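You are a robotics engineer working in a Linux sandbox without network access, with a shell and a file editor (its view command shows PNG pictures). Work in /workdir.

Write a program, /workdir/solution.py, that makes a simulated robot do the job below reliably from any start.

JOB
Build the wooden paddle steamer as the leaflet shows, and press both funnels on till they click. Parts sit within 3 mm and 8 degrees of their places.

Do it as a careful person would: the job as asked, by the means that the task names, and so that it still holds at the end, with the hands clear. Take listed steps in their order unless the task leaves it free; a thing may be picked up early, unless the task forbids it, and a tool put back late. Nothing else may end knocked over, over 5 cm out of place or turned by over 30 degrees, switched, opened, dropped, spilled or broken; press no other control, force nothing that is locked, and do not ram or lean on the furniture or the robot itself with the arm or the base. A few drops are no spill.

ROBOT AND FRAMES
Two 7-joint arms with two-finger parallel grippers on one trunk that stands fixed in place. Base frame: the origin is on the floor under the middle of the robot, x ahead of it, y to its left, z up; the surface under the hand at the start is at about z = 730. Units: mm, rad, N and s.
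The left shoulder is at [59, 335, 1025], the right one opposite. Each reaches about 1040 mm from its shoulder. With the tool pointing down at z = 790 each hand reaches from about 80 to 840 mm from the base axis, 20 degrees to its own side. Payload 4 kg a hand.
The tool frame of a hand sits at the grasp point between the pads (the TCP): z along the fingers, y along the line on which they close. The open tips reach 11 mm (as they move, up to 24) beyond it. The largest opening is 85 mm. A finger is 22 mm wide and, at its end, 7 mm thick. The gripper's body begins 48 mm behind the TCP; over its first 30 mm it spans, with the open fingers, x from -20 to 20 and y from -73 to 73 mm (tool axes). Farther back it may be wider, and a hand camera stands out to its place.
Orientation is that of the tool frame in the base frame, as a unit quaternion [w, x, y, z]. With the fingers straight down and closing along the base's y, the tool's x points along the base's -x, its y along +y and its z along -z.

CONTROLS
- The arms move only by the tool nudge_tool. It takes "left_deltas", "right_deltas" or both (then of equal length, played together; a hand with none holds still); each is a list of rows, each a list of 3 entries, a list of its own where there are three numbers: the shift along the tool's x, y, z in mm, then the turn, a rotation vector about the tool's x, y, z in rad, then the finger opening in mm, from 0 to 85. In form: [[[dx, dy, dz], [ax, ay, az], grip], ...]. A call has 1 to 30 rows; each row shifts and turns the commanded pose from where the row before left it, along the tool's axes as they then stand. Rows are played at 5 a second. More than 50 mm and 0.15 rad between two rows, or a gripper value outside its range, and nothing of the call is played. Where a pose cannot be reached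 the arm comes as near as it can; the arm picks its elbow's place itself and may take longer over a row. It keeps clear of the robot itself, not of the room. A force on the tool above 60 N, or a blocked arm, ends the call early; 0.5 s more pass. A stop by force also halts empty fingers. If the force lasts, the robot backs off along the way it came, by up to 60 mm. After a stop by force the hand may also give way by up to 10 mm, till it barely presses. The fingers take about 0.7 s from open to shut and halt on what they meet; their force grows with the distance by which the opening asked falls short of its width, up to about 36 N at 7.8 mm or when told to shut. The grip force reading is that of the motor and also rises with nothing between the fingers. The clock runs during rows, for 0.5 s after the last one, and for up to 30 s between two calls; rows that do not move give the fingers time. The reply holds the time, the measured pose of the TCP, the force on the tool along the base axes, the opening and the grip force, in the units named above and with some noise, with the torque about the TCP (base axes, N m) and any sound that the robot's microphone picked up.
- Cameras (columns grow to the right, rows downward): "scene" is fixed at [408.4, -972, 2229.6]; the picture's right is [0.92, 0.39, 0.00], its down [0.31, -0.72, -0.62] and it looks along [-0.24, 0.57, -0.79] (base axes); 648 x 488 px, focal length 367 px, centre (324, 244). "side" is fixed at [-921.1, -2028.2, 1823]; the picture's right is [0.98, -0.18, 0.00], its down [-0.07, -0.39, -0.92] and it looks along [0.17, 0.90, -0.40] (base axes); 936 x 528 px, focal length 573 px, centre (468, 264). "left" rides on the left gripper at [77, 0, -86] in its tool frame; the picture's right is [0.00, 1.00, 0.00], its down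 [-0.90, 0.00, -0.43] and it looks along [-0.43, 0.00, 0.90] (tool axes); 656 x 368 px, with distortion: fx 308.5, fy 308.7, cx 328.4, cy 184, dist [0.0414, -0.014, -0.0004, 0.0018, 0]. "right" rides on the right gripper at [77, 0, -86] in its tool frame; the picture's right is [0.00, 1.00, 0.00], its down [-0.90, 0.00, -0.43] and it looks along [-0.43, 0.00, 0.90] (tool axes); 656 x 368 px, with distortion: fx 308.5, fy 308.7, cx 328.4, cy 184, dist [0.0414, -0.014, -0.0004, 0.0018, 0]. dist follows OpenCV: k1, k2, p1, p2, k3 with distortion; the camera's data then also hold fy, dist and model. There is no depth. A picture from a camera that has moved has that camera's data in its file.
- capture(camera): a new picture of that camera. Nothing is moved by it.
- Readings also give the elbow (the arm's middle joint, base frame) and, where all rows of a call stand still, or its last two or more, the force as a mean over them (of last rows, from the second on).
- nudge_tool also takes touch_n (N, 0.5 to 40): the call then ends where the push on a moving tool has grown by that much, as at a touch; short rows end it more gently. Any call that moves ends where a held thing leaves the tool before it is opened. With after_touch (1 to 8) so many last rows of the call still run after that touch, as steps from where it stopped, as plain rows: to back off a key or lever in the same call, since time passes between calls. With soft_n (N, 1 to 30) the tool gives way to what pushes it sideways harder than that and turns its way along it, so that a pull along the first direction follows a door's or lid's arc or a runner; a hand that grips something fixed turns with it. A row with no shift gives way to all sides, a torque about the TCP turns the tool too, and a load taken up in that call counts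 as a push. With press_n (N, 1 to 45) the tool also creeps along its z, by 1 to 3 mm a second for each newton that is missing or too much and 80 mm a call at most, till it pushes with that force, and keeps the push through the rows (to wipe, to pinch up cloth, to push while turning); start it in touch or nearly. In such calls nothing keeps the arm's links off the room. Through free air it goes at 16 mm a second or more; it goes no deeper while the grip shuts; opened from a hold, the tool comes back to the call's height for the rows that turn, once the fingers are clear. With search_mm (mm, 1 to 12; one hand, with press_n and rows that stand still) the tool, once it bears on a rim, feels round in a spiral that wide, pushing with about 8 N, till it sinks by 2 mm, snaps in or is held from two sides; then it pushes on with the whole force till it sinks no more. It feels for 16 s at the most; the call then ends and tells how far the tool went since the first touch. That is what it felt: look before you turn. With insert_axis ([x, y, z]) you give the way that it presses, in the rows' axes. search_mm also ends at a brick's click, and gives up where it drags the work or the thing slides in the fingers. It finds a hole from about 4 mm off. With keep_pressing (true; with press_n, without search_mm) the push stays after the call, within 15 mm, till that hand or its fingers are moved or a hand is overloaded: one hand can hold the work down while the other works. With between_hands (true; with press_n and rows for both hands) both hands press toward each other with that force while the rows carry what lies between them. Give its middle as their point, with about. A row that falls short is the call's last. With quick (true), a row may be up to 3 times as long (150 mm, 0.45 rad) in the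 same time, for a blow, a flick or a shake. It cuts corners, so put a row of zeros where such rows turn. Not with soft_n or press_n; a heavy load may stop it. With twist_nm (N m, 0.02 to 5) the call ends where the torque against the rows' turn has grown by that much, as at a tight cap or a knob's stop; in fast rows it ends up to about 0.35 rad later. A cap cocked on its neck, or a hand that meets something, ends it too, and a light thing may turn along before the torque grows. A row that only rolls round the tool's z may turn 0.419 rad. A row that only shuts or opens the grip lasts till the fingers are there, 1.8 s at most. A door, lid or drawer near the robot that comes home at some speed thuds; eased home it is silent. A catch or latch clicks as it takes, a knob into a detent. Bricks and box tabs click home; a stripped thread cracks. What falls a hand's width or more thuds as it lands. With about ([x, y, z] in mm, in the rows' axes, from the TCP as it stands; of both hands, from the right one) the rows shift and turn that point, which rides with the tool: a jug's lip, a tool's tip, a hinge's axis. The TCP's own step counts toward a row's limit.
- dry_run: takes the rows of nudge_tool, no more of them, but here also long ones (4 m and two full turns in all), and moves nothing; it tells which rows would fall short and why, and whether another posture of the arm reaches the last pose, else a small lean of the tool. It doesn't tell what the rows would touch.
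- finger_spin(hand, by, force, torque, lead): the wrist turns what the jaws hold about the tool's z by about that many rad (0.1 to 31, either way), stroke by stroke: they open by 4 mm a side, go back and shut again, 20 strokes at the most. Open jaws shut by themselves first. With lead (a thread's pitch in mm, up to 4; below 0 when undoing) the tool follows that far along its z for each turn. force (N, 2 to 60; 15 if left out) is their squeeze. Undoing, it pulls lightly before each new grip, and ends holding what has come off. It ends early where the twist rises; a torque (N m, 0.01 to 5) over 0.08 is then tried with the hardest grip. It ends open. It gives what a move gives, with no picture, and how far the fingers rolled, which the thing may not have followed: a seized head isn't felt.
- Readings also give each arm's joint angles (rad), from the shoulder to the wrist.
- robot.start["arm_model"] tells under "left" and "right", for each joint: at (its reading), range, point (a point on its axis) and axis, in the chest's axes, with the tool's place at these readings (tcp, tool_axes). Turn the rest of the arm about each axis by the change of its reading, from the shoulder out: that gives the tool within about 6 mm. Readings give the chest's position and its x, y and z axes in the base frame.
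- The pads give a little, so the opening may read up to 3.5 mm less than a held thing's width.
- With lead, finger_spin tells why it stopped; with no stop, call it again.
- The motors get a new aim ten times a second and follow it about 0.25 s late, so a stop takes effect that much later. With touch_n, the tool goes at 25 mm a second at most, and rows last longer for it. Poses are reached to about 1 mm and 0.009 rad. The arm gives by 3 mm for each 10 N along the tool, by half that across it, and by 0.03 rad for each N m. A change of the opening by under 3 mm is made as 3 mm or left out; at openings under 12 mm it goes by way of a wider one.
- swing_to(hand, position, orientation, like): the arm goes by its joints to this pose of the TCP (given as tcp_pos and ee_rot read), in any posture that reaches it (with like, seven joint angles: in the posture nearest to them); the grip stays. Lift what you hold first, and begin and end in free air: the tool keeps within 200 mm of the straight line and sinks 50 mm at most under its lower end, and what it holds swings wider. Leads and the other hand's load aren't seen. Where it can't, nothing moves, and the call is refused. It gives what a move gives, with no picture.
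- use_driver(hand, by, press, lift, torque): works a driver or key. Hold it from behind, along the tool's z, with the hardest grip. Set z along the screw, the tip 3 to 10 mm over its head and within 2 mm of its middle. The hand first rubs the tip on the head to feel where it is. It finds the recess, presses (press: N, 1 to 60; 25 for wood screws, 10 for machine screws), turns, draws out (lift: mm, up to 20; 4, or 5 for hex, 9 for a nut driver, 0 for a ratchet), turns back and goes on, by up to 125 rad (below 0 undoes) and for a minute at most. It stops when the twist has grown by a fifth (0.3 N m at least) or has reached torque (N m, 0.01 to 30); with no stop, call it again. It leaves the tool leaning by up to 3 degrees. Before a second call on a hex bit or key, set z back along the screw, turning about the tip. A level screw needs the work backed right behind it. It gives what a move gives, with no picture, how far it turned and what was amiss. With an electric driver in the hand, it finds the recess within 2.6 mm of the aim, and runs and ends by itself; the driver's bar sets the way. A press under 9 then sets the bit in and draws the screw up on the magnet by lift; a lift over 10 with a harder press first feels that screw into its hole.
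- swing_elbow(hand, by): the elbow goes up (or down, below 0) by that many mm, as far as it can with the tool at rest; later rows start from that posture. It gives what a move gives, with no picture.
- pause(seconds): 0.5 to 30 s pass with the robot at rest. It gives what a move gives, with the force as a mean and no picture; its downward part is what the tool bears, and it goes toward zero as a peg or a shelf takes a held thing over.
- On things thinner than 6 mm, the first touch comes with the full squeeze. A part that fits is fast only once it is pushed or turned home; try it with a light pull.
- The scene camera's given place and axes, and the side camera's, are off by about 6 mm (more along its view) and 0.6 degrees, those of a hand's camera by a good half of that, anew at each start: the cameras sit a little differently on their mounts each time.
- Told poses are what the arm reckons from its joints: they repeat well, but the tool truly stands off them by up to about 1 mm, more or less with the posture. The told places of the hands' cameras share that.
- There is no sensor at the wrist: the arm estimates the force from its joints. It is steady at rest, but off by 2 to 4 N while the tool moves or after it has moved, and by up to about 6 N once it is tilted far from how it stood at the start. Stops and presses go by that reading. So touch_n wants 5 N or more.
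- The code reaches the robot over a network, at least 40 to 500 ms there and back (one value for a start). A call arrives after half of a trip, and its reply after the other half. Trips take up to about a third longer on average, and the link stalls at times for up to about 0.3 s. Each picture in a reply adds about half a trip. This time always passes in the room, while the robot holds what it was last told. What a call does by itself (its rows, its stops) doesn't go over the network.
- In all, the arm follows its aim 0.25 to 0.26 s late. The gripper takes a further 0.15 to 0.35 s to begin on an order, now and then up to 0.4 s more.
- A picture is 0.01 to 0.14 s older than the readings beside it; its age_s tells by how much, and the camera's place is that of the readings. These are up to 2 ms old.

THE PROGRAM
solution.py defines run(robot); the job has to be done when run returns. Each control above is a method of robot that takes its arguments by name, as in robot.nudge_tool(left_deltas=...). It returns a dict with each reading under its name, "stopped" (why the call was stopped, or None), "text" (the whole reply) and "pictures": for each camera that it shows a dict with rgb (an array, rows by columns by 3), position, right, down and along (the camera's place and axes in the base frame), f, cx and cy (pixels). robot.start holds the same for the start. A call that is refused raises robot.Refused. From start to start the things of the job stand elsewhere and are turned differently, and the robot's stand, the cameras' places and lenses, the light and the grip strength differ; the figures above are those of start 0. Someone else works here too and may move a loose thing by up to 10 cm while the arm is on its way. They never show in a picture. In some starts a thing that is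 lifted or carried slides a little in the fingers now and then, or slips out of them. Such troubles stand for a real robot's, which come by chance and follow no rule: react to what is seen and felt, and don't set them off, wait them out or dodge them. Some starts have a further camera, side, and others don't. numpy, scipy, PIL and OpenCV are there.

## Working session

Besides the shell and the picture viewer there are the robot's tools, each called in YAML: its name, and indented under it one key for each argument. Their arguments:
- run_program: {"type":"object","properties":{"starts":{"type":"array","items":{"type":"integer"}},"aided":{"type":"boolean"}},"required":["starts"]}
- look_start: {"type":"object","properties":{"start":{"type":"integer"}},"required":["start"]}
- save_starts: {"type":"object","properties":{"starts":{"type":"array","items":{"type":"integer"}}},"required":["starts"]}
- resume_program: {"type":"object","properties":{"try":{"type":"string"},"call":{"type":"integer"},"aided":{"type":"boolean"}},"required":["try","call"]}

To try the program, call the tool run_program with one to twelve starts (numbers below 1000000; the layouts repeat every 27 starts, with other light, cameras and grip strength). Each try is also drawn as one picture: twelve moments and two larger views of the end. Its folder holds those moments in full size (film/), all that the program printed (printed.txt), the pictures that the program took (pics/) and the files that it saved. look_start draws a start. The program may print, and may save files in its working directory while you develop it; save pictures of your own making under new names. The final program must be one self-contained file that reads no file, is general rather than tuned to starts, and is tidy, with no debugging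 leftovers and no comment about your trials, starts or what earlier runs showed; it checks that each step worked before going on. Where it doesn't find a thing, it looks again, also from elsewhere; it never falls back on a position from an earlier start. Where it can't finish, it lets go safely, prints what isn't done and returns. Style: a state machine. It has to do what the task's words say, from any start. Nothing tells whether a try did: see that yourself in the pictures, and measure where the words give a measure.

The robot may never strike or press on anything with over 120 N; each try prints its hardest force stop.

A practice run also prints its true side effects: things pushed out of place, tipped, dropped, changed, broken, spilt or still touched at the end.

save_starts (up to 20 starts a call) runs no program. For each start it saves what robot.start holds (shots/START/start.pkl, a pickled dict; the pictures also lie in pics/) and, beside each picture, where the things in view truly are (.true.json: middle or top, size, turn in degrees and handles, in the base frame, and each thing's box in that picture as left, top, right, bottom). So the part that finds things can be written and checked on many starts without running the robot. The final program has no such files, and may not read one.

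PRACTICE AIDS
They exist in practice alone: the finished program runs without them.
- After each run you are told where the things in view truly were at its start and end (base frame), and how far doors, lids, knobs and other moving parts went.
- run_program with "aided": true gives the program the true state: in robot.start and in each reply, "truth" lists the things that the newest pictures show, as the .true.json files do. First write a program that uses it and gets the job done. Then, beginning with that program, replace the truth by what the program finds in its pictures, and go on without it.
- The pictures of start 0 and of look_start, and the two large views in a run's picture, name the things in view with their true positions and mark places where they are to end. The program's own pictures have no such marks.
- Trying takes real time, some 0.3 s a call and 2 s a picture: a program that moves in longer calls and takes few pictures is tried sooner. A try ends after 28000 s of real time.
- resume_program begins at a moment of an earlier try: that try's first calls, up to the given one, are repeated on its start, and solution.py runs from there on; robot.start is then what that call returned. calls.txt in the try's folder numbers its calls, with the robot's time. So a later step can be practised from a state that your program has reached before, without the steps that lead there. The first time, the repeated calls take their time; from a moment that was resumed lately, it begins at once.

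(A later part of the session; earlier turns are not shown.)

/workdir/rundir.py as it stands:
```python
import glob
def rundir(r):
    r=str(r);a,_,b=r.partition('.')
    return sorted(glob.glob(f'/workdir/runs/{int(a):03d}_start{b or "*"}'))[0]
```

```bash
cd /workdir && cat src/c_view.py && cat src/z_dev.py && cat build.py && cat lg.py tr.py dev.py
```

```text
# ---------------------------------------------------------------- pictures

# Each paint against the board's blue: log(red/green) and log(blue/green), their spreads, and the range of log brightness.
COLOURS = {
    "blue": ((0.0, 0.0), (0.07, 0.06), (-0.7, 0.4)),
    "white": ((0.27, -0.34), (0.07, 0.06), (0.2, 1.7)),
    "black": ((0.27, -0.24), (0.08, 0.07), (-2.2, -0.1)),
    "deck": ((0.51, -0.76), (0.08, 0.09), (0.1, 1.1)),
    "brown": ((0.56, -0.45), (0.09, 0.08), (-1.2, 0.0)),
    "wood": ((0.77, -1.0), (0.1, 0.14), (-1.0, 0.8)),
    "teak": ((0.8, -0.94), (0.09, 0.1), (-0.3, 0.8)),
    "yellow": ((0.71, -1.33), (0.12, 0.17), (-0.7, 0.7)),
    "red": ((1.5, -0.5), (0.3, 0.2), (-1.5, 0.0)),
    "green": ((-0.32, -0.58), (0.12, 0.07), (-0.9, 0.7)),
    "orange": ((1.17, -1.09), (0.17, 0.12), (-0.6, 0.8)),
}
HUES, HUE_SPREADS, SHADES = (np.array(column, np.float32) for column in zip(*COLOURS.values()))


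def tints_of(rgb):
    """Hue and brightness with the camera's tone curve undone, so that shade leaves the hue alone."""
    rgb = np.clip(rgb, 0, 255)
    logs = np.log(rgb + 12) - 0.5 * np.log(285 - rgb)
    return np.dstack([logs[..., 0] - logs[..., 1], logs[..., 2] - logs[..., 1], logs.mean(2)])


def likeness(tints, colour):
    """From 0 to 1, how well tints fit the paints with these numbers."""
    shade = tints[..., 2] - np.clip(tints[..., 2], SHADES[colour][..., 0], SHADES[colour][..., 1])
    misfit = (((tints[..., :2] - HUES[colour]) / HUE_SPREADS[colour]) ** 2).sum(-1) + (shade / 0.2) ** 2
    return 1 / (1 + (misfit / 6) ** 3)


def camera_frame(picture):
    axes = np.array([picture["right"], picture["down"], picture["along"]]).T
    return frame(picture["position"], Rotation.from_matrix(axes).as_matrix())


class View:
    """One picture of a hand camera, freed of distortion, with the pose of the hand that took it."""

    def __init__(self, picture, arm):
        self.arm, self.hand = arm, hand_shape(min(round(arm.width), FULL_OPENING))
        self.tool = camera_frame(picture) @ inv(arm.told_mount)
        self.focal = np.array([picture["f"], picture.get("fy", picture["f"])], float)
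        self.centre = np.array([picture["cx"], picture["cy"]], float)
        raw = np.asarray(picture["rgb"], np.float32)
        self.size = raw.shape[1::-1]
        lens = np.array([[self.focal[0], 0, self.centre[0]], [0, self.focal[1], self.centre[1]], [0, 0, 1]])
        u, v = cv2.initUndistortRectifyMap(lens, np.array(picture.get("dist", np.zeros(5)), float), None, lens,
                                           self.size, cv2.CV_32FC1)
        self.rgb = cv2.GaussianBlur(cv2.remap(raw, u, v, cv2.INTER_CUBIC, borderMode=cv2.BORDER_REPLICATE), (0, 0), 0.6)
        self.valid = (u > 3) & (v > 3) & (u < self.size[0] - 4) & (v < self.size[1] - 4)
        self.valid[[0, -1]] = self.valid[:, [0, -1]] = False
        tints = tints_of(self.rgb)
        board = (tints[..., 1] - tints[..., 0] > 0.21) & (tints[..., 1] > 0.08) & (tints[..., 2] > 1.2)
        if board.mean() > 0.02:
            arm.board_tint = np.median(tints[board], axis=0)
        self.tints = (tints - arm.board_tint).astype(np.float32)

    @property
    def camera(self):
        return self.tool @ self.arm.mount

    def pixels(self, C):
        """Pixels of points in the camera's frame."""
        return C[..., :2] / np.maximum(C[..., 2:], 1e-3) * self.focal + self.centre

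    def project(self, P):
        return self.pixels(apply(inv(self.camera), P))

    def cells(self, uv):
        """Rows and columns of pixels; what lies outside the picture goes to its border, which is not valid."""
        return tuple((np.clip(uv[..., i], 0, self.size[i] - 1) + 0.5).astype(int) for i in (1, 0))

    def in_sight(self, P, others):
        """Which points are in the picture and hidden neither by the hand nor by the others."""
        seen = self.valid[self.cells(self.project(P))]
        eye = self.camera[:3, 3]
        for shape, pose in [(self.hand, self.tool)] + list(others):
            k = np.flatnonzero(seen)
            into = inv(pose)
            seen[k] = ~shape.hides(apply(into, eye), apply(into, P[k]))
        return seen

    def edges(self, shape, T, others=()):
        """Numbers of the shape's edge points that are in plain sight."""
        sight = unit(apply(inv(T), self.camera[:3, 3]) - shape.points)
        a, b = (sight * shape.n1).sum(1), (sight * shape.n2).sum(1)
        k = np.flatnonzero((a * b < 0) | (shape.sharp & (a > 0.12) & (b > 0.12)))
        if shape is self.hand:
            return k
        return k[self.in_sight(apply(T, shape.points[k]), [(shape, T)] + list(others))]

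    def measure(self, shape, T, k, reach):
        """For edge points: their places, the pixels they move across their edge for 1 mm along each base
        axis, how many pixels off the picture's nearest edge lies, and how much that edge counts."""
        camera = self.camera
        P = apply(T, shape.points[k])
        C = apply(inv(camera), P)
        uv = self.pixels(C)
        along = unit(self.project(P + 0.1 * shape.tangents[k] @ T[:3, :3].T) - uv)
        normal = along[:, ::-1] * (1, -1)
        g = normal * self.focal / C[:, 2:]
        pull = np.c_[g, -(g * C[:, :2]).sum(1) / C[:, 2]] @ camera[:3, :3].T

        steps = np.arange(-reach - 1.5, reach + 1.6, 0.5)
        line = uv[:, None] + normal[:, None] * steps[:, None]
        profile = 0
        for side in (-1, 0, 1):
            q = (line + side * along[:, None]).astype(np.float32)
            profile = profile + cv2.remap(self.rgb, q[..., 0], q[..., 1], cv2.INTER_CUBIC,
                                          borderMode=cv2.BORDER_REPLICATE) / 3
        level = profile[:, 2:].mean(2) + profile[:, :-2].mean(2)
        slope = np.linalg.norm(profile[:, 2:] - profile[:, :-2], axis=2) * np.sqrt(200 / (abs(level) + 50))
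        before, middle, after = slope[:, :-2], slope[:, 1:-1], slope[:, 2:]
        merit = ((middle >= before) & (middle > after)) * np.minimum(middle, 50)
        best = (merit * np.exp(-0.5 * (steps[2:-2] / (0.7 * reach)) ** 2)).argmax(1)
        pick = np.arange(len(k)), best
        bend = np.minimum(before[pick] - 2 * middle[pick] + after[pick], -1e-6)
        offset = steps[2:-2][best] + np.clip(0.25 * (before[pick] - after[pick]) / bend, -0.5, 0.5)
        return P, pull, offset, np.clip((merit[pick] - 6) / 20, 0, 1)

    def cover(self, things):
        """The pixels that these shapes cover, at their poses."""
        mask = np.zeros(self.valid.shape, np.uint8)
        for shape, pose in things:
            into = inv(self.camera) @ pose
            for corners, *_ in shape.solids:
                C = apply(into, corners)
                if C[:, 2].min() > 5:
                    outline = np.clip(self.pixels(C), -5000, 5000).round().astype(np.int32)
                    cv2.fillConvexPoly(mask, cv2.convexHull(outline), 1)
        return cv2.dilate(mask, np.ones((5, 5), np.uint8)) > 0

    @cached_property
    def grain(self):
        """The direction of the edges, as doubled angles, with a length of up to 1."""
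        gx, gy = (cv2.Sobel(self.rgb, -1, *order, scale=0.125) for order in ((1, 0), (0, 1)))
        field = np.dstack([(gy * gy - gx * gx).sum(2), -2 * (gx * gy).sum(2)])
        field *= 100 / (abs(self.rgb.mean(2, keepdims=True)) + 25)
        length = np.linalg.norm(field, axis=2, keepdims=True) + 1e-3
        return field / length * np.clip((np.sqrt(length) - 6) / 14, 0, 1)


def edge_weights(shape, k, offset, strength, reach):
    return shape.weights[k] * strength / (1 + (offset / (0.25 * reach)) ** 2) / 1.5


def fit(shape, T, views, others, spread, reaches=(6, 4, 3, 2, 2), axes=np.eye(3), about=None):
    """Lay the shape's edges onto those of the pictures. spread is how far T may be off, in shifts along and
    turns about the given axes. Returns the pose and the covariance of its shift and turn in the base frame."""
    about = apply(T, shape.middle) if about is None else about
    both = np.kron(np.eye(2), axes)
    prior = both @ np.diag(np.asarray(spread, float) ** -2) @ both.T
    change, pose = np.zeros(6), T
    for i, reach in enumerate(reaches):
        if i % 2 == 0:
            seen = [view.edges(shape, pose, others) for view in views]
        A, b = prior.copy(), -prior @ change
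        for view, k in zip(views, seen):
            if len(k):
                P, pull, offset, strength = view.measure(shape, pose, k, reach)
                J = np.c_[pull, np.cross(P - about - change[:3], pull)]
                weight = edge_weights(shape, k, offset, strength, reach)
                A, b = A + J.T @ (J * weight[:, None]), b + J.T @ (weight * offset)
        change = change + np.linalg.solve(A, b)
        pose = twisted(T, change, about)
    return pose, np.linalg.inv(A)


def outlined(shape, T, view, others):
    """For the edge points in sight: how well the picture shows an edge there, and how much each counts."""
    k = view.edges(shape, T, others)
    if not len(k):
        return np.zeros((2, 0))
    _, _, offset, strength = view.measure(shape, T, k, 2)
    sight = apply(inv(T), view.camera[:3, 3]) - shape.points[k]
    plain = ((sight * shape.n1[k]).sum(1) * (sight * shape.n2[k]).sum(1) < 0) | shape.painted[k]
    return (abs(offset) < 1.0) * strength, shape.weights[k] * (0.2 + plain)


def agreement(shape, T, view, others):
    """How well the picture bears a pose out, from 0 to 1, and the share of the shape that it shows."""
    P, normals, colours = shape.paint
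    sight = unit(apply(inv(T), view.camera[:3, 3]) - P)
    weight = np.maximum((sight * normals).sum(1), 0)
    facing = np.flatnonzero((weight > 0.1) & ~shape.hides(apply(inv(T), view.camera[:3, 3]), P))
    seen = facing[view.in_sight(apply(T, P[facing]), others)]
    edged, counts = outlined(shape, T, view, others)
    if len(seen) < 5 or len(edged) < 5:
        return 0.0, 0.0
    tints = view.tints[view.cells(view.project(apply(T, P[seen])))]
    painted = np.average(likeness(tints, colours[seen]), weights=weight[seen])
    return painted * np.average(edged, weights=counts), weight[seen].sum() / weight[facing].sum()


def shifts_in_picture(view, step, count):
    """A square grid of shifts across the camera's line of sight."""
    grid = step * np.arange(-count, count + 1)
    return [view.camera[:3, :2] @ shift for shift in product(grid, grid)]


def resting(shape, R, x, y, floor):
    """The pose in which the shape, turned by R, has its middle over (x, y) and rests at this height."""
    middle = R @ shape.middle
    return frame((x - middle[0], y - middle[1], floor - (shape.corners @ R[2]).min()), R)


def guesses(view, shape, attitudes, spots, step, taken, count):
    """The poses, out of these attitudes on these spots, that best fit the picture's colours and edges."""
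    camera = view.camera
    into = inv(camera)
    C = apply(into, spots + EZ * min(shape.radius, 25) / 2)
    free = (view.valid & ~view.cover([(view.hand, view.tool)] + taken)).astype(np.float32)
    inside = (C[:, 2] > 40) & (abs(view.pixels(C) - view.centre) < np.array(view.size) / 2 + 30).all(1)
    if not inside.any():
        return []
    spots, C = spots[inside], C[inside]
    blur = max(1.0, 0.45 * step * view.focal[0] / np.median(C[:, 2]))
    P, normals, colours = (a[:90] for a in shape.paint)
    used, colours = np.unique(colours, return_inverse=True)
    painted = np.stack([cv2.GaussianBlur(likeness(view.tints, c) * free, (0, 0), blur) for c in used], -1)
    grain = cv2.GaussianBlur(view.grain * free[..., None], (0, 0), blur) * (0.6 + 0.7 * blur)
    reach = int(0.3 * min(shape.radius, 60) * view.focal[0] / np.median(C[:, 2])) * 2 + 1
    spots = spots[cv2.dilate(painted.max(2), np.ones((reach, reach)))[view.cells(view.pixels(C))] > 0.4]
    if not len(spots):
        return []
    k = np.random.default_rng(0).permutation(np.flatnonzero(~shape.buried))
    k = np.r_[k[shape.sharp[k]][:110], k[~shape.sharp[k]][:110]]
    share = np.where(shape.sharp[k], shape.weights[shape.sharp].sum() / max(shape.sharp[k].sum(), 1),
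                     shape.weights[~shape.sharp].sum() / max((~shape.sharp[k]).sum(), 1)).astype(np.float32)
    origins = apply(into, spots).astype(np.float32)
    scores = np.zeros((len(attitudes), len(spots)))
    for i, R in enumerate(attitudes):
        pose = frame(R=into[:3, :3]) @ resting(shape, R, 0, 0, 0)

        def turned(vectors):
            return (vectors @ pose[:3, :3].T).astype(np.float32)

        def facing(points, directions):
            return -(origins @ turned(directions).T + (points * turned(directions)).sum(1))

        def mean(values, weights, cells):
            seen = free[cells] * weights
            return (values * seen).sum(1) / (0.7 * seen.sum(1) + 0.3 * weights.sum(1) + 1e-6)

        points = apply(pose, P).astype(np.float32)
        cells = view.cells(view.pixels(origins[:, None] + points))
        colour = mean(painted[cells + (colours,)], np.maximum(facing(points, normals), 0), cells)
        points, tangents = apply(pose, shape.points[k]).astype(np.float32), turned(shape.tangents[k])
        a, b = facing(points, shape.n1[k]), facing(points, shape.n2[k])
        C = origins[:, None] + points
        cells = view.cells(view.pixels(C))
        dx, dy = (tangents[:, j] - C[..., j] / C[..., 2] * tangents[:, 2] for j in (0, 1))
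        field = grain[cells]
        along = (field[..., 0] * (dx * dx - dy * dy) + field[..., 1] * 2 * dx * dy) / (dx * dx + dy * dy + 1e-6)
        outline = mean(np.minimum(along, 0.8), share * ((a * b < 0) + 0.5 * (shape.sharp[k] & (a > 0) & (b > 0))), cells)
        scores[i] = colour * (outline + 0.05)
    found = []
    while len(found) < count and scores.max() > 0.03:
        i, j = np.unravel_index(scores.argmax(), scores.shape)
        found.append(resting(shape, attitudes[i], *spots[j]))
        alike = np.array([np.trace(R.T @ attitudes[i]) > 2.8 for R in attitudes])
        distance = np.linalg.norm(spots - spots[j], axis=1)
        scores[np.ix_(alike, distance < 3 * step)] = 0
        scores[:, distance < shape.radius / 2] *= 0.8
    return found


def aim_flag(pose, views, others):
    """An upright flagstaff's pose, turned about its pole to where the pictures show its flag."""
    P, normals, colours = FLAG.paint

    def redness(turn):
        T, total = pose @ yawed(turn), 0
        for view, seen in zip(views, [view.in_sight(apply(T, P[:150]), others) for view in views]):
            sight = apply(inv(T), view.camera[:3, 3]) - P[:150]
            area = np.maximum((sight * normals[:150]).sum(1), 0) / np.linalg.norm(sight, axis=1) ** 3
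            total += (area * seen) @ (likeness(view.tints[view.cells(view.project(apply(T, P[:150])))], colours[0]) - 0.15)
        return total

    turn = max(np.radians(np.arange(-180, 180, 6)), key=redness)
    pose = pose @ yawed(turn * (redness(turn) > 1.3 * max(redness(0), 0)))
    flag = fit(FLAG, pose, views, others, (0.5, 0.5, 1, 0.002, 0.002, 0.15), (4, 3, 2, 2), about=apply(pose, FLAG.middle * EZ))[0]
    return pose @ yawed(yaw_of(inv(pose) @ flag))


def find_pads(arm, views):
    """Shift the camera on the hand to where its pictures show the finger pads."""
    view, spread = views[-1], (2, 2, 2, 0.001, 0.001, 0.001)

    def tried(shift):
        pose = fit(view.hand, shifted(view.tool, shift), [view], [], spread, (5, 4, 3, 2))[0]
        held = inv(view.tool) @ pose
        return sum(np.dot(*outlined(v.hand, v.tool @ held, v, [])) for v in views), held

    shifts = [shift + depth * view.camera[:3, 2] for shift in shifts_in_picture(view, 2.7, 3) for depth in range(-15, 16, 5)]
    held = max(map(tried, shifts), key=lambda entry: entry[0])[1]
    arm.mount = inv(held) @ arm.mount


def calibrate(arm, views, shape, T):
    """Find how the camera truly sits on the hand, from pictures of one thing and of the finger pads.
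    Returns the thing's pose."""
    loose = np.array([8, 8, 8, 0.04, 0.04, 0.04])
    wobble = np.diag([0.4, 0.4, 0.4, 0.001, 0.001, 0.001]) ** 2
    pad_error = np.diag([0.5, 0.2, 0.5, 0.01, 0.02, 0.01]) ** 2
    find_pads(arm, views)
    for count in (1, 1, 0):
        A = np.diag(1 / np.r_[20, 20, 5, 0.003, 0.003, 0.1, 5, 5, 5, 0.02, 0.02, 0.02] ** 2)
        b = np.zeros(12)
        b[3:5] = -A[3, 3] * rotvec(T[:3, :3] @ rot(-EZ * yaw_of(T)))[:2]
        for view in views:
            R, middle = view.tool[:3, :3], apply(T, shape.middle)
            both = np.kron(np.eye(2), R)
            fits = [fit(shape, shifted(T, shift), [view], [], loose, (7, 5, 3, 2) if count else (2, 2))
                    for shift in shifts_in_picture(view, 5, count)]
            thing = max(fits, key=lambda entry: agreement(shape, entry[0], view, [])[0])
            pads = fit(view.hand, view.tool, [view], [], loose, (3, 2, 2), about=view.tool[:3, 3])
            for (seen, spread), pose, about, own, error in (
                    (thing, T, middle, 1, wobble),
                    (pads, view.tool, view.tool[:3, 3], 0, len(views) * both @ pad_error @ both.T)):
                change = np.r_[apply(seen @ inv(pose), about) - about, rotvec(seen[:3, :3] @ pose[:3, :3].T)]
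                lever = np.cross(R.T, about - view.tool[:3, 3]).T
                J = np.c_[own * np.eye(6), -np.block([[R, lever], [0 * R, R]])]
                weight = np.linalg.inv(spread + error)
                A, b = A + J.T @ weight @ J, b + J.T @ weight @ change
        step = np.linalg.solve(A, b)
        T = twisted(T, step[:6], apply(T, shape.middle))
        arm.mount = twisted(arm.mount, step[6:], np.zeros(3))
    return T


import pickle, time, traceback
np.set_printoptions(suppress=True, linewidth=200, precision=2)
LAST, LOG, VERBOSE = {}, [], []
CLOCK = [0, 0.0]
def note(*a):
    line = " ".join(map(str, [f"[{CLOCK[0]} {CLOCK[1]:.0f}s]"] + [round(float(x), 2) if isinstance(x, (float, np.floating)) else x for x in a]))
    LOG.append(line)
    if VERBOSE or str(a[0]).startswith(("END", "INJECT")): print(line[:170], flush=True)
def show(T):
    return "(%.1f %.1f %.1f|%.1f %.1f %.1f)" % (*T[:3, 3], *np.degrees(rotvec(T[:3, :3])))
def extra(reply):
    known = ("time_s", "left_", "right_", "chest", "truth", "left joints", "right joints")
    return [l[:110] for l in reply["text"].splitlines() if l.strip() and not l.startswith(known)]
class recorded:
    log = []
    def __init__(s, robot):
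        s.robot, s.start, s.Refused = robot, robot.start, robot.Refused
        s.keep("start", {}, robot.start)
    def keep(s, name, args, reply):
        r = dict(reply)
        r["pictures"] = {c: {k: v for k, v in p.items() if k != "rgb"} for c, p in (reply.get("pictures") or {}).items()}
        s.log.append((name, args, r))
    def __getattr__(s, name):
        def call(**args):
            reply = getattr(s.robot, name)(**args)
            CLOCK[0] += 1; CLOCK[1] = reply.get("time_s", CLOCK[1])
            LAST.clear(); LAST.update(reply)
            s.keep(name, args, reply)
            if name == "nudge_tool" and ("heard" in reply or any(w in reply["text"].lower() for w in ("reach", "left the", "short"))): note("!", extra(reply))
            return reply
        return call
DROP = {}
DROPPED = {}
def inject(job, hover):
    arm, kind = job.arm, job.part.kind
    key = len(job.scene.seated())
    rng = np.random.default_rng([key, int(abs(job.scene.board.pose[1, 3]) * 10)])
    if key in DROPPED or rng.random() >= DROP.get(kind.name, 0): return
    DROPPED[key] = 1
    rows = arm.rows(job.path(arm, arm.pose, hover, job.plan.grip.width, job.held), 45, 0.145)
    rows = rows[:max(2, int(len(rows) * rng.uniform(0.15, 0.75)))]
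    for r in rows[-2:]: r[2] = min(85.0, job.plan.grip.width + 10.0)
    note("INJECT", kind.name, len(rows))
    arm.play(rows)
KEPT = dict(views={}, fits={})
def keep_fits():
    global agreement
    names = {id(k.shape): k.name for k in list(KIT) + [HULL, BOARD, LEAFLET_STAND]}
    ag, lk = agreement, Arm.look
    def agreement(shape, T, view, others):
        r = ag(shape, T, view, others)
        KEPT["fits"].setdefault(CLOCK[0], []).append((names[id(shape)], T, view.number, [(names[id(a)], b) for a, b in others], r))
        return r
    def look(arm):
        v = lk(arm); v.number = CLOCK[0]
        KEPT["views"][v.number] = dict(arm=arm.name, mount=arm.mount, told=arm.told_mount, width=min(round(arm.width), 85), tint=arm.board_tint, pose=arm.pose)
        return v
    Arm.look = look
_run = run
def run(robot):
    t = time.process_time()
    keep_fits()
    try:
        _run(robot)
    except Exception:
        print(traceback.format_exc()[-900:])
    finally:
        note("END cpu", round(time.process_time() - t))
        pickle.dump(recorded.log, open("rec.pkl", "wb"))
        open("log.txt", "w").write("\n".join(LOG) + "\n")
        pickle.dump(KEPT, open("kept.pkl", "wb"))
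import glob,sys
final='final' in sys.argv
out=''
for f in sorted(glob.glob('/workdir/src/[a-z]_*.py')):
    if final and 'z_dev' in f: continue
    for l in open(f):
        if final and l.rstrip().endswith('#D'): continue
        out+=l
if len(sys.argv)>1 and not final: out=out.replace('DROP = {}','DROP = '+sys.argv[1])
open('/workdir/solution.py','w').write(out)
compile(out,'solution.py','exec');print(len(out.splitlines()),'lines')
import sys,re
from rundir import rundir
a,b=(int(x) for x in sys.argv[2:4]) if len(sys.argv)>2 else (0,10**6)
for l in open(rundir(sys.argv[1])+'/log.txt'):
    m=re.match(r'\[(\d+) ',l)
    if m and a<=int(m[1])<=b and (len(sys.argv)<5 or re.search(sys.argv[4],l)): print(l.rstrip()[:190])
from dev import *
import re
TN={'steamer funnel':'funnel','steamer hull':'hull','steamer project board':'board'}
def truths(C,c,name):
    t=C.log[c][2].get('truth') or []
    if isinstance(t,dict): t=t.get('things',[])
    return [x for x in t if TN.get(x['name'],x['name'])==name]
def held_events(run):
    C=Cache(run);L=open(rundir(run)+'/log.txt').read().splitlines();out=[]
    for l in L:
        c=int(l[1:].split()[0])
        if ' == ' in l: name=re.search(r'== (.*) (left|right)',l)[1]
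        if '] width' in l: ref=c+1
        if '] held ' in l and c in C.d['fits']: out.append((name,ref,c,l))
    return C,out
def in_tool(C,c,name):
    v=C.d['views'][c];T=truths(C,c,name)
    if not T: return None
    t=min(T,key=lambda t:np.linalg.norm(t['centre']-v['pose'][:3,3]))
    return apply(inv(v['pose']),t['centre']),t['tilt'],t['yaw']
if __name__=='__main__':
  for run in sys.argv[1:]:
    C,E=held_events(run)
    for name,ref,c,l in E:
        a,b=in_tool(C,ref,name),in_tool(C,c,name)
        if a is None or b is None: print(run,c,name,'no truth');continue
        m=re.search(r'held (\S+) (\(.*?\)) (\S+) (\(.*?\))',l);d=b[0]-a[0]
        if np.linalg.norm(d)>1.8 or float(m[3])>1.12*float(m[1]) or b[1]>1: print(run,c,name,'true',d.round(1),'tilt',b[1],'|',m[1],m[3],m[4])
import glob,pickle,json,sys,time
for _f in sorted(glob.glob('/workdir/src/[a-z]_*.py')): exec(compile(open(_f).read(),_f,'exec'))
from show import montage
from rundir import rundir
VERBOSE.append(1)
np.set_printoptions(suppress=True,linewidth=170,precision=2)
MOUNT = frame((77, 0, -86), rot(-EY * 0.445) @ np.array([[0, -1, 0], [1, 0, 0], [0, 0, 1.0]]))
class FakeArm:
    def __init__(s,name): s.name=name;s.width=85;s.told_mount=MOUNT.copy();s.mount=MOUNT.copy();s.board_tint=np.array([-.22,.25,2.1])
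KINDS={'steamer hull':HULL,'saloon block':SALOON,'sun deck':SUN_DECK,'wheelhouse':WHEELHOUSE,'paddle box':PADDLE_BOX,'lifeboat':LIFEBOAT,'capstan':CAPSTAN,'mast':MAST,'flagstaff':FLAGSTAFF,'steamer funnel':FUNNEL,'mast holder':HOLDER,'steamer project board':BOARD}
def truth(n):
    out=[]
    for cam in('scene','side','left','right'):
        try: L=json.load(open(f'/workdir/shots/{n}/pics/000_{cam}.true.json'))['things']
        except FileNotFoundError: continue
        for t in L:
            if t['name'] not in KINDS: continue
            k=KINDS[t['name']];c=np.array(t['centre']);a=np.radians(t['yaw'])
            T=planar(c[0],c[1],761 if k in(MAST,FLAGSTAFF) else 739,a)
            if k is FLAGSTAFF: T=T@frame((8.4,0,0))
            if not any(k is k2 and apart(T,T2)[0]<3 for k2,T2 in out): out.append((k,T))
    return out
def overlay(v,items,sc=2,others=None):
    im=cv2.resize(np.clip(v.rgb,0,255).astype(np.uint8),None,fx=sc,fy=sc,interpolation=cv2.INTER_CUBIC)
    for sh,T in items:
        k=v.edges(sh,T,[o for o in (items if others is None else others) if o[1] is not T])
        for q in v.project(apply(T,sh.points[k])): cv2.circle(im,tuple(np.round(((q+.5)*sc-.5)*8).astype(int)),7,(255,0,255),-1,cv2.LINE_AA,3)
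    return im
def run_views(run):
    arms={h:FakeArm(h) for h in('left','right')};V=[]
    for p in pickle.load(open(f'/workdir/runs/{run}/mypics.pkl','rb')):
        a=arms[p['cam']];a.width=p.get('w',85);V.append(View(p,a))
    return V,arms
def shot_views(n):
    s=pickle.load(open(f'/workdir/shots/{n}/start.pkl','rb'))
    return [View(s['pictures'][h],FakeArm(h)) for h in('left','right')],s
def fake_arms():
    A=[FakeArm('left'),FakeArm('right')]
    for a,g in zip(A,(1,-1)): a.shoulder=np.array([60,330*g,1025.])
    return A
def layout(n):
    H=[T for k,T in truth(n) if k is HULL][0];H0=[T for k,T in truth(0) if k is HULL][0]
    return [(k,H@inv(H0)@T) for k,T in truth(0)]+[(LEAFLET_STAND,H@frame((0,231.7,-9)))],H
ALL={k.name:k for k in list(KIT)+[HULL,BOARD,LEAFLET_STAND]}
class Cache:
    def __init__(s,run):
        s.v={}
        if run==12: s.d=pickle.load(open(f'/workdir/cache{run}.pkl','rb'));return
        d=rundir(run);s.d=pickle.load(open(d+'/kept.pkl','rb'));s.log=pickle.load(open(d+'/rec.pkl','rb'))
        F=[f for f in sorted(glob.glob(d+'/pics/*.png'),key=lambda f:int(f.split('/')[-1].split('_')[0])) if '/000' not in f]
        for i,(n,a,r) in enumerate(s.log):
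            for c,p in r['pictures'].items():
                if i:
                    f=F.pop(0)
                    if i in s.d['views']: s.d['views'][i].update(p=p,file=f)
        first=min([c for c in s.d['fits'] if any(f[0]=='saloon block' for f in s.d['fits'][c])]+[10**6])
        for c,v in s.d['views'].items():
            later=[w for e,w in s.d['views'].items() if e>first and w['arm']==v['arm']]
            if later: v['mount']=later[0]['mount']
    def view(s,c):
        if c not in s.v:
            d=s.d['views'][c];a=FakeArm(d['arm']);a.mount=d['mount'];a.told_mount=d['told'];a.width=d['width'];a.board_tint=d["tint"] if d["tint"][2]<3.5 else a.board_tint
            s.v[c]=View(dict(d['p'],rgb=cv2.imread(d['file'])[:,:,::-1].copy()),a)
        return s.v[c]
    def get(s,c,name):
        n,T,vc,o,r=[f for f in s.d['fits'][c] if f[0]==name][-1]
        return s.view(vc),T,[(ALL[a].shape,b) for a,b in o]
def zoom(v,sh,T,o=(),sc=3,pad=12,label='',dots=True):
    uv=v.project(apply(T,sh.corners));a=np.clip(uv.min(0)-pad,0,v.size).astype(int)*sc;b=np.clip(uv.max(0)+pad,0,v.size).astype(int)*sc
    keep=v.rgb;v.rgb=255*(np.clip(v.rgb,0,255)/255)**.7
    im=overlay(v,[(sh,T)] if dots else [],sc,o)[a[1]:b[1],a[0]:b[0]].copy();v.rgb=keep
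    if im.size==0: im=np.zeros((30,30,3),np.uint8)
    cv2.putText(im,label,(3,16),0,.55,(255,255,0),2);return im
def identify(build,par,free,obs,reaches=(6,5,4,3,3,2,2,2)):
    """obs: list of [view,T,others,spread(6),axes]"""
    par=dict(par);par0=dict(par);ch=[np.zeros(6) for o in obs]
    for reach in reaches:
        sh=build(par);a,b=(np.array([l[i] for l in sh.lines]) for i in(0,1))
        cnt=np.maximum(1,np.round(np.linalg.norm(b-a,axis=1)/sh.spacing)).astype(int);kk=np.repeat(np.arange(len(a)),cnt);t=np.concatenate([(np.arange(c)+.5)/c for c in cnt])[:,None]
        dP=[]
        for n in free:
            s2=build({**par,n:par[n]+1e-3});a2,b2=(np.array([l[i] for l in s2.lines]) for i in(0,1));dP.append((a2[kk]*(1-t)+b2[kk]*t-sh.points)/1e-3)
        dP=np.array(dP);N=len(free)+6*len(obs);A=np.zeros((N,N));B=np.zeros(N);res=[]
        A[range(len(free)),range(len(free))]=1/9;B[:len(free)]=[(par0[n]-par[n])/9 for n in free]
        for i,(v,T,o,sp,ax) in enumerate(obs):
            k=v.edges(sh,T,o);P,pull,off,st=v.measure(sh,T,k,reach);J=np.zeros((len(k),N));q=slice(len(free)+6*i,len(free)+6*i+6)
            J[:,:len(free)]=np.einsum('pkj,kj->kp',dP[:,k],pull@T[:3,:3]);J[:,q]=np.c_[pull,np.cross(P-apply(T,sh.middle),pull)]
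            w=edge_weights(sh,k,off,st,reach);A+=J.T@(J*w[:,None]);B+=J.T@(w*off);res.append(np.sqrt((w*off**2).sum()/w.sum()))
            both=np.kron(np.eye(2),ax);pr=both@np.diag(np.array(sp,float)**-2)@both.T;A[q,q]+=pr;B[q]-=pr@ch[i]
        d=np.linalg.solve(A,B);sd=np.sqrt(np.diag(np.linalg.inv(A)))
        for j,n in enumerate(free): par[n]+=d[j]
        for i,o in enumerate(obs):
            e=d[len(free)+6*i:][:6];ch[i]+=e;o[1]=twisted(o[1],e,apply(o[1],sh.middle))
    print('res',np.array(res));print(', '.join(f'{n}={par[n]:.3f}({sd[j]:.2f})' for j,n in enumerate(free)));print(np.array(ch)*[1,1,1,57,57,57])
    return par
```

```bash
cd /workdir && python build.py && grep -n "^DROP" solution.py && df -h /workdir | tail -1
```

```text
1994 lines
1955:DROP = {}
1956:DROPPED = {}
/dev/vda        252G  2.1G   80G   3% /
```

run_program:
  starts: [15,16,17,18,19,20,21,22]

```text
start 15: the program ran to its end; ended at 534 s after 313 calls; force stops 0; side effects: none; picture: runs/018_start15/film.png
truly, at the start (base frame, mm): steamer hull middle [599.0, 47.0, 796.0], turned -85.0 degrees; saloon block middle [758.0, -59.0, 754.0], turned -82.0 degrees; sun deck middle [739.0, 175.0, 744.0], turned -87.0 degrees; wheelhouse middle [775.0, -205.0, 755.0], turned -73.0 degrees; paddle box middle [537.0, 323.0, 758.0], turned -77.0 degrees; paddle box middle [577.0, -241.0, 758.0], turned -95.0 degrees; lifeboat middle [597.0, 322.0, 748.0], turned -91.0 degrees; capstan middle [636.0, -221.0, 749.0], turned -85.0 degrees; mast middle [663.0, 376.0, 806.0], turned -85.0 degrees; flagstaff middle [659.0, 319.0, 785.0], turned 5.0 degrees; steamer funnel middle [738.0, 324.0, 770.0], turned -85.0 degrees; steamer funnel middle [700.0, -211.0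, 770.0], turned -85.0 degrees; mast holder middle [666.0, 348.0, 750.0], turned -85.0 degrees; steamer project board middle [654.0, 51.0, 734.0], turned -85.0 degrees
truly, at the end (base frame, mm): steamer hull middle [600.0, 47.0, 796.0], turned -85.0 degrees; saloon block middle [600.0, 44.0, 806.0], turned -86.0 degrees; sun deck middle [601.0, 44.0, 826.0], turned -85.0 degrees; wheelhouse middle [605.0, -5.0, 847.0], turned 5.0 degrees; paddle box middle [658.0, 51.0, 810.0], turned -85.0 degrees; paddle box middle [542.0, 42.0, 810.0], turned -85.0 degrees; lifeboat middle [590.0, 171.0, 800.0], turned -85.0 degrees; capstan middle [613.0, -113.0, 801.0], turned -84.0 degrees; mast middle [610.0, -73.0, 836.0], turned -87.0 degrees; flagstaff middle [585.0, 235.0, 815.0], turned -83.0 degrees; steamer funnel middle [595.0, 104.0, 862.0], turned -91.0 degrees; steamer funnel middle [599.0, 62.0, 862.0], turned -83.0 degrees; mast holder middle [666.0, 347.0, 750.0], turned -85.0 degrees
release: the paddle box is not seen in its place
The steamer is built.
[313 534s] END cpu 67

start 16: the program ran to its end; ended at 487 s after 308 calls; force stops 0; side effects: none; picture: runs/018_start16/film.png
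truly, at the start (base frame, mm): steamer hull middle [615.0, 73.0, 796.0], turned -82.0 degrees; saloon block middle [779.0, -24.0, 754.0], turned -79.0 degrees; sun deck middle [748.0, 209.0, 744.0], turned -84.0 degrees; wheelhouse middle [804.0, -169.0, 755.0], turned -70.0 degrees; paddle box middle [538.0, 345.0, 758.0], turned -74.0 degrees; paddle box middle [608.0, -216.0, 758.0], turned -92.0 degrees; lifeboat middle [598.0, 348.0, 748.0], turned -88.0 degrees; capstan middle [666.0, -193.0, 749.0], turned -82.0 degrees; mast middle [661.0, 405.0, 806.0], turned -82.0 degrees; flagstaff middle [660.0, 348.0, 785.0], turned 8.0 degrees; steamer funnel middle [738.0, 357.0, 770.0], turned -82.0 degrees; steamer funnel middle [729.0, -179.0, 770.0], turned -82.0 degrees; mast holder middle [665.0, 377.0, 750.0], turned -82.0 degrees; steamer project board middle [669.0, 80.0, 734.0], turned -82.0 degrees
truly, at the end (base frame, mm): steamer hull middle [615.0, 73.0, 796.0], turned -82.0 degrees; saloon block middle [616.0, 70.0, 806.0], turned -82.0 degrees; sun deck middle [616.0, 70.0, 826.0], turned -82.0 degrees; wheelhouse middle [623.0, 21.0, 847.0], turned 8.0 degrees; paddle box middle [673.0, 80.0, 810.0], turned -82.0 degrees; paddle box middle [558.0, 65.0, 810.0], turned -82.0 degrees; lifeboat middle [599.0, 197.0, 800.0], turned 97.0 degrees; mast middle [632.0, -46.0, 836.0], turned -80.0 degrees; flagstaff middle [590.0, 259.0, 815.0], turned -79.0 degrees; steamer funnel middle [608.0, 130.0, 862.0], turned -86.0 degrees; steamer funnel middle [613.0, 89.0, 862.0], turned -82.0 degrees; mast holder middle [664.0, 378.0, 750.0], turned -82.0 degrees
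The steamer is built.
[308 487s] END cpu 65

start 17: the program ran to its end; ended at 480 s after 294 calls; force stops 0; side effects: none; picture: runs/018_start17/film.png
truly, at the start (base frame, mm): steamer hull middle [616.0, 78.0, 796.0], turned -84.0 degrees; saloon block middle [778.0, -24.0, 754.0], turned -81.0 degrees; sun deck middle [754.0, 210.0, 744.0], turned -86.0 degrees; wheelhouse middle [797.0, -170.0, 755.0], turned -72.0 degrees; paddle box middle [548.0, 353.0, 758.0], turned -76.0 degrees; paddle box middle [601.0, -210.0, 758.0], turned -94.0 degrees; lifeboat middle [608.0, 354.0, 748.0], turned -90.0 degrees; capstan middle [659.0, -189.0, 749.0], turned -84.0 degrees; mast middle [673.0, 409.0, 806.0], turned -84.0 degrees; flagstaff middle [670.0, 352.0, 785.0], turned 6.0 degrees; steamer funnel middle [749.0, 358.0, 770.0], turned -84.0 degrees; steamer funnel middle [723.0, -177.0, 770.0], turned -84.0 degrees; mast holder middle [676.0, 381.0, 750.0], turned -84.0 degrees
truly, at the end (base frame, mm): steamer hull middle [617.0, 78.0, 796.0], turned -84.0 degrees; saloon block middle [617.0, 75.0, 806.0], turned -84.0 degrees; sun deck middle [617.0, 75.0, 826.0], turned -84.0 degrees; wheelhouse middle [622.0, 26.0, 847.0], turned 6.0 degrees; paddle box middle [674.0, 84.0, 810.0], turned -85.0 degrees; paddle box middle [559.0, 72.0, 810.0], turned -84.0 degrees; lifeboat middle [604.0, 203.0, 800.0], turned 96.0 degrees; mast middle [629.0, -41.0, 836.0], turned -74.0 degrees; flagstaff middle [597.0, 265.0, 815.0], turned -84.0 degrees; steamer funnel middle [611.0, 136.0, 862.0], turned -83.0 degrees; steamer funnel middle [615.0, 94.0, 862.0], turned -83.0 degrees; mast holder middle [676.0, 381.0, 750.0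], turned -84.0 degrees
The steamer is built.
[294 480s] END cpu 67

start 18: the program ran to its end; ended at 787 s after 356 calls; force stops 0; side effects: none; picture: runs/018_start18/film.png
truly, at the start (base frame, mm): steamer hull middle [626.0, 91.0, 796.0], turned -82.0 degrees; saloon block middle [791.0, -6.0, 754.0], turned -79.0 degrees; sun deck middle [759.0, 227.0, 744.0], turned -84.0 degrees; wheelhouse middle [816.0, -150.0, 755.0], turned -70.0 degrees; paddle box middle [548.0, 363.0, 758.0], turned -74.0 degrees; paddle box middle [621.0, -198.0, 758.0], turned -92.0 degrees; lifeboat middle [608.0, 366.0, 748.0], turned -88.0 degrees; capstan middle [678.0, -175.0, 749.0], turned -82.0 degrees; mast middle [671.0, 423.0, 806.0], turned -82.0 degrees; flagstaff middle [670.0, 366.0, 785.0], turned 8.0 degrees; steamer funnel middle [749.0, 375.0, 770.0], turned -82.0 degrees; steamer funnel middle [742.0, -161.0, 770.0], turned -82.0 degrees; mast holder middle [675.0, 395.0, 750.0], turned -82.0 degrees
truly, at the end (base frame, mm): steamer hull middle [627.0, 91.0, 796.0], turned -82.0 degrees; saloon block middle [628.0, 87.0, 806.0], turned -82.0 degrees; sun deck middle [627.0, 87.0, 826.0], turned -82.0 degrees; wheelhouse middle [634.0, 39.0, 847.0], turned 8.0 degrees; paddle box middle [685.0, 99.0, 810.0], turned -82.0 degrees; paddle box middle [570.0, 83.0, 810.0], turned -82.0 degrees; lifeboat middle [610.0, 214.0, 800.0], turned 98.0 degrees; mast middle [644.0, -28.0, 836.0], turned 167.0 degrees; flagstaff middle [601.0, 277.0, 815.0], turned -81.0 degrees; steamer funnel middle [619.0, 148.0, 862.0], turned -81.0 degrees; steamer funnel middle [625.0, 106.0, 862.0], turned -81.0 degrees; mast holder middle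 [675.0, 395.0, 750.0], turned -82.0 degrees
carry: the part slipped out of the fingers
approach: the mast is not where it was
The steamer is built.
[356 787s] END cpu 316

start 19: the program ran to its end; ended at 483 s after 284 calls; force stops 0; side effects: none; picture: runs/018_start19/film.png
truly, at the start (base frame, mm): steamer hull middle [626.0, -98.0, 796.0], turned -99.0 degrees; saloon block middle [757.0, -238.0, 754.0], turned -96.0 degrees; sun deck middle [792.0, -5.0, 744.0], turned -101.0 degrees; wheelhouse middle [739.0, -384.0, 755.0], turned -87.0 degrees; paddle box middle [629.0, 185.0, 758.0], turned -91.0 degrees; paddle box middle [539.0, -373.0, 758.0], turned -109.0 degrees; lifeboat middle [687.0, 171.0, 748.0], turned -105.0 degrees; capstan middle [600.0, -367.0, 749.0], turned -99.0 degrees; mast middle [764.0, 207.0, 806.0], turned -99.0 degrees; flagstaff middle [747.0, 153.0, 785.0], turned -9.0 degrees; steamer funnel middle [824.0, 140.0, 770.0], turned -99.0 degrees; steamer funnel middle [665.0, -372.0, 770.0], turned -99.0 degrees; steamer project board middle [680.0, -107.0, 734.0], turned -99.0 degrees; mast holder middle [759.0, 180.0, 750.0], turned -99.0 degrees
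truly, at the end (base frame, mm): steamer hull middle [626.0, -98.0, 796.0], turned -99.0 degrees; saloon block middle [626.0, -101.0, 806.0], turned -99.0 degrees; sun deck middle [626.0, -102.0, 826.0], turned -99.0 degrees; wheelhouse middle [619.0, -149.0, 847.0], turned -99.0 degrees; paddle box middle [569.0, -89.0, 810.0], turned -99.0 degrees; paddle box middle [684.0, -107.0, 810.0], turned -99.0 degrees; lifeboat middle [645.0, 26.0, 800.0], turned 81.0 degrees; capstan middle [603.0, -257.0, 801.0], turned -99.0 degrees; mast middle [608.0, -217.0, 836.0], turned -100.0 degrees; flagstaff middle [655.0, 88.0, 815.0], turned -99.0 degrees; steamer funnel middle [629.0, -82.0, 862.0], turned -177.0 degrees; steamer funnel middle [635.0, -41.0, 862.0], turned -99.0 degrees
The steamer is built.
[284 483s] END cpu 65

start 20: the program ran to its end; ended at 515 s after 324 calls; force stops 0; side effects: none; picture: runs/018_start20/film.png
truly, at the start (base frame, mm): steamer hull middle [634.0, 64.0, 796.0], turned -85.0 degrees; saloon block middle [794.0, -40.0, 754.0], turned -82.0 degrees; sun deck middle [772.0, 194.0, 744.0], turned -87.0 degrees; wheelhouse middle [812.0, -186.0, 755.0], turned -73.0 degrees; paddle box middle [568.0, 339.0, 758.0], turned -77.0 degrees; paddle box middle [615.0, -224.0, 758.0], turned -95.0 degrees; lifeboat middle [628.0, 339.0, 748.0], turned -91.0 degrees; capstan middle [673.0, -204.0, 749.0], turned -85.0 degrees; mast middle [694.0, 394.0, 806.0], turned -85.0 degrees; flagstaff middle [690.0, 337.0, 785.0], turned 5.0 degrees; steamer funnel middle [769.0, 342.0, 770.0], turned -85.0 degrees; steamer funnel middle [738.0, -193.0, 770.0], turned -85.0 degrees; mast holder middle [696.0, 366.0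, 750.0], turned -85.0 degrees; steamer project board middle [688.0, 69.0, 734.0], turned -85.0 degrees
truly, at the end (base frame, mm): steamer hull middle [634.0, 64.0, 796.0], turned -85.0 degrees; saloon block middle [634.0, 61.0, 806.0], turned -85.0 degrees; sun deck middle [634.0, 61.0, 826.0], turned -85.0 degrees; wheelhouse middle [639.0, 12.0, 847.0], turned 5.0 degrees; paddle box middle [576.0, 59.0, 810.0], turned -85.0 degrees; paddle box middle [692.0, 69.0, 810.0], turned -84.0 degrees; lifeboat middle [622.0, 188.0, 800.0], turned 95.0 degrees; capstan middle [648.0, -95.0, 801.0], turned -78.0 degrees; mast middle [645.0, -56.0, 836.0], turned -84.0 degrees; flagstaff middle [617.0, 251.0, 815.0], turned -81.0 degrees; steamer funnel middle [629.0, 121.0, 862.0], turned -85.0 degrees; steamer funnel middle [632.0, 80.0, 862.0], turned -86.0 degrees; mast holder middle [696.0, 365.0, 750.0], turned -85.0 degrees
release: the flagstaff is not seen in its place
The steamer is built.
[324 515s] END cpu 66

start 21: the program ran to its end; ended at 780 s after 424 calls; force stops 0; side effects: none; picture: runs/018_start21/film.png
truly, at the start (base frame, mm): steamer hull middle [609.0, 15.0, 796.0], turned -89.0 degrees; saloon block middle [762.0, -100.0, 754.0], turned -86.0 degrees; sun deck middle [756.0, 135.0, 744.0], turned -91.0 degrees; wheelhouse middle [769.0, -247.0, 755.0], turned -77.0 degrees; paddle box middle [563.0, 294.0, 758.0], turned -81.0 degrees; paddle box middle [570.0, -271.0, 758.0], turned -99.0 degrees; lifeboat middle [623.0, 290.0, 748.0], turned -95.0 degrees; capstan middle [630.0, -255.0, 749.0], turned -89.0 degrees; mast middle [692.0, 340.0, 806.0], turned -89.0 degrees; flagstaff middle [685.0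, 283.0, 785.0], turned 1.0 degrees; steamer funnel middle [763.0, 283.0, 770.0], turned -89.0 degrees; steamer funnel middle [695.0, -249.0, 770.0], turned -89.0 degrees; mast holder middle [693.0, 312.0, 750.0], turned -89.0 degrees; steamer project board middle [664.0, 16.0, 734.0], turned -89.0 degrees
truly, at the end (base frame, mm): steamer hull middle [609.0, 15.0, 796.0], turned -89.0 degrees; saloon block middle [609.0, 11.0, 806.0], turned -89.0 degrees; sun deck middle [610.0, 12.0, 826.0], turned -89.0 degrees; wheelhouse middle [610.0, -37.0, 847.0], turned -89.0 degrees; paddle box middle [551.0, 14.0, 810.0], turned -88.0 degrees; paddle box middle [668.0, 16.0, 810.0], turned 91.0 degrees; lifeboat middle [607.0, 140.0, 800.0], turned 91.0 degrees; capstan middle [613.0, -146.0, 801.0], turned -89.0 degrees; mast middle [612.0, -105.0, 836.0], turned -89.0 degrees; flagstaff middle [605.0, 203.0, 815.0], turned -88.0 degrees; steamer funnel middle [608.0, 73.0, 862.0], turned -89.0 degrees; steamer funnel middle [609.0, 31.0, 862.0], turned -91.0 degrees; mast holder middle [692.0, 312.0, 750.0], turned -89.0 degrees
survey: the left arm finds no way
survey: the left arm finds no way
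survey: the left arm finds no way
survey: the left arm finds no way
survey: the left arm finds no way
survey: the left arm finds no way
survey: the left arm finds no way
release: the flagstaff is not seen in its place
The steamer is built.
[424 780s] END cpu 98

start 22: the program ran to its end; ended at 566 s after 312 calls; force stops 0; side effects: none; picture: runs/018_start22/film.png
truly, at the start (base frame, mm): steamer hull middle [617.0, -56.0, 796.0], turned -95.0 degrees; saloon block middle [756.0, -187.0, 754.0], turned -92.0 degrees; sun deck middle [777.0, 47.0, 744.0], turned -97.0 degrees; wheelhouse middle [747.0, -334.0, 755.0], turned -83.0 degrees; paddle box middle [603.0, 227.0, 758.0], turned -87.0 degrees; paddle box middle [546.0, -336.0, 758.0], turned -105.0 degrees; lifeboat middle [662.0, 216.0, 748.0], turned -101.0 degrees; capstan middle [607.0, -326.0, 749.0], turned -95.0 degrees; mast middle [736.0, 258.0, 806.0], turned -95.0 degrees; flagstaff middle [722.0, 203.0, 785.0], turned -5.0 degrees; steamer funnel middle [800.0, 193.0, 770.0], turned -95.0 degrees; steamer funnel middle [672.0, -327.0, 770.0], turned -95.0 degrees; mast holder middle [733.0, 230.0, 750.0], turned -95.0 degrees; steamer project board middle [672.0, -61.0, 734.0], turned -95.0 degrees
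truly, at the end (base frame, mm): steamer hull middle [618.0, -56.0, 796.0], turned -95.0 degrees; saloon block middle [618.0, -58.0, 806.0], turned -95.0 degrees; sun deck middle [618.0, -59.0, 826.0], turned -95.0 degrees; wheelhouse middle [613.0, -107.0, 847.0], turned -95.0 degrees; paddle box middle [560.0, -51.0, 810.0], turned -95.0 degrees; paddle box middle [676.0, -61.0, 810.0], turned -95.0 degrees; lifeboat middle [629.0, 68.0, 800.0], turned 85.0 degrees; capstan middle [603.0, -215.0, 801.0], turned -97.0 degrees; mast middle [607.0, -175.0, 836.0], turned -95.0 degrees; flagstaff middle [635.0, 132.0, 815.0], turned -94.0 degrees; steamer funnel middle [619.0, -40.0, 862.0], turned -79.0 degrees; steamer funnel middle [623.0, 2.0, 862.0], turned -96.0 degrees
The steamer is built.
[312 566s] END cpu 70
```

```bash
cd /workdir && python lg.py 18.21 0 130 "dry|TROUBLE" | cut -c1-330 | head -8; grep -m2 -A3 "dry run" runs/018_start21/log.txt | cut -c1-400; echo; python lg.py 18.18 0 400 "TROUBLE|==|found|search" | tail -22
```

```text
[19 43s] dry run: left hand would fall short: row 3 (row 3: joint 1 at its end (1 is at the shoulder); short by 13.0 mm and 0.017 rad; another posture of the arm reaches the last pose)
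[19 43s] TROUBLE survey the left arm finds no way (404.3 496.8 1021.7|177.9 27.0 0.2)
[34 72s] dry run: left hand would fall short: row 3 (row 3: joint 1 at its end (1 is at the shoulder); short by 11.0 mm and 0.017 rad; another posture of the arm reaches the last pose)
[34 72s] TROUBLE survey the left arm finds no way (404.3 496.8 1021.7|177.9 27.0 0.2)
[49 100s] dry run: left hand would fall short: row 3 (row 3: joint 1 at its end (1 is at the shoulder); short by 10.0 mm and 0.017 rad; another posture of the arm reaches the last pose)
[49 100s] TROUBLE survey the left arm finds no way (404.3 496.8 1021.7|177.9 27.0 0.2)
[64 128s] dry run: left hand would fall short: row 3 (row 3: joint 1 at its end (1 is at the shoulder); short by 9.0 mm and 0.017 rad; another posture of the arm reaches the last pose)
[64 128s] TROUBLE survey the left arm finds no way (404.3 496.8 1021.7|177.9 27.0 0.2)
[19 43s] dry run: left hand would fall short: row 3 (row 3: joint 1 at its end (1 is at the shoulder); short by 13.0 mm and 0.017 rad; another posture of the arm reaches the last pose)
[19 43s] TROUBLE survey the left arm finds no way (404.3 496.8 1021.7|177.9 27.0 0.2)
[22 48s] board [659.  15.] [321. 758.] 1
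[22 48s] search hull [0.68 0.32 0.1  0.08]
--
[34 72s] dry run: left hand would fall short: row 3 (row 3: joint 1 at its end (1 is at the shoulder); short by 11.0 mm and 0.017 rad; another posture of the arm reaches the last pose)
[34 72s] TROUBLE survey the left arm finds no way (404.3 496.8 1021.7|177.9 27.0 0.2)
[37 76s] board [660.  15.] [321. 758.] 1
[37 76s] search hull [0.7  0.34 0.19 0.08]

[50 121s] == sun deck left 1.3 w 56 lean [0, 0] [ 0.   0.  21.4] 72 66
[71 155s] == funnel left 0.5 w 26 lean [0, 0] [ 0.    0.   50.63] 42 36
[91 191s] == funnel right 0.6 w 26 lean [8, 8] [ 2.18  0.   51.94] 42 36
[114 230s] == wheelhouse right 1.9 w 40 lean [16, 16] [ 3.94  0.   43.46] 56 50
[135 263s] == paddle box left 3.4 w 76 lean [8, 8] [-0.    7.53 17.36] 85 85
[158 313s] push 10 {'search_mm': 3}  sank and bears again, or is held from [0.4 1.5 0.3] 808.3
[164 321s] == paddle box left 2.2 w 76 lean [16, 16] [-0.   -1.7  18.45] 85 85
[186 356s] == capstan right 1.9 w 18 lean [0, 0] [ 0.    0.   25.81] 34 28
[209 394s] == lifeboat left 6.1 w 24 lean [40, 40] [10.13  0.   33.27] 40 34
[233 436s] == mast left 2.1 w 16 lean [8, 8] [ 2.23  0.   78.35] 32 26
[244 458s] TROUBLE carry the part slipped out of the fingers (655.5 191.1 931.3|-178.7 -12.4 -12.7)
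[255 473s] search mast [0.16 0.15 0.14 0.12 0.11 0.1  0.1 ]
[264 519s] search mast [0.22 0.2  0.15 0.13 0.13 0.13 0.12]
[273 565s] search mast [0.32 0.27 0.27 0.25 0.24 0.23 0.22]
[273 565s]    found (634.0 132.2 797.3|-83.7 -57.2 -85.3) up [1.   0.   0.02]
[273 565s] == mast left 7.7 w 16 lean [24, 65] [19.84  0.   76.93] 32 26
[278 603s] TROUBLE approach the mast is not where it was (662.0 203.0 863.5|135.7 92.5 -29.1)
[289 618s] search mast [0.26 0.22 0.16 0.14 0.13 0.12 0.1 ]
[298 664s] search mast [0.49 0.2  0.18 0.14 0.14 0.13 0.12]
[298 664s]    found (704.0 221.3 750.7|13.9 -45.2 25.0) up [0.73 0.05 0.68] leaning
[298 664s] == mast left 5.1 w 16 lean [8, 55] [16.25 -0.   82.08] 32 26
[321 728s] == flagstaff left 2.1 w 14 lean [0, 0] [ 0.    0.   25.89] 30 24
```

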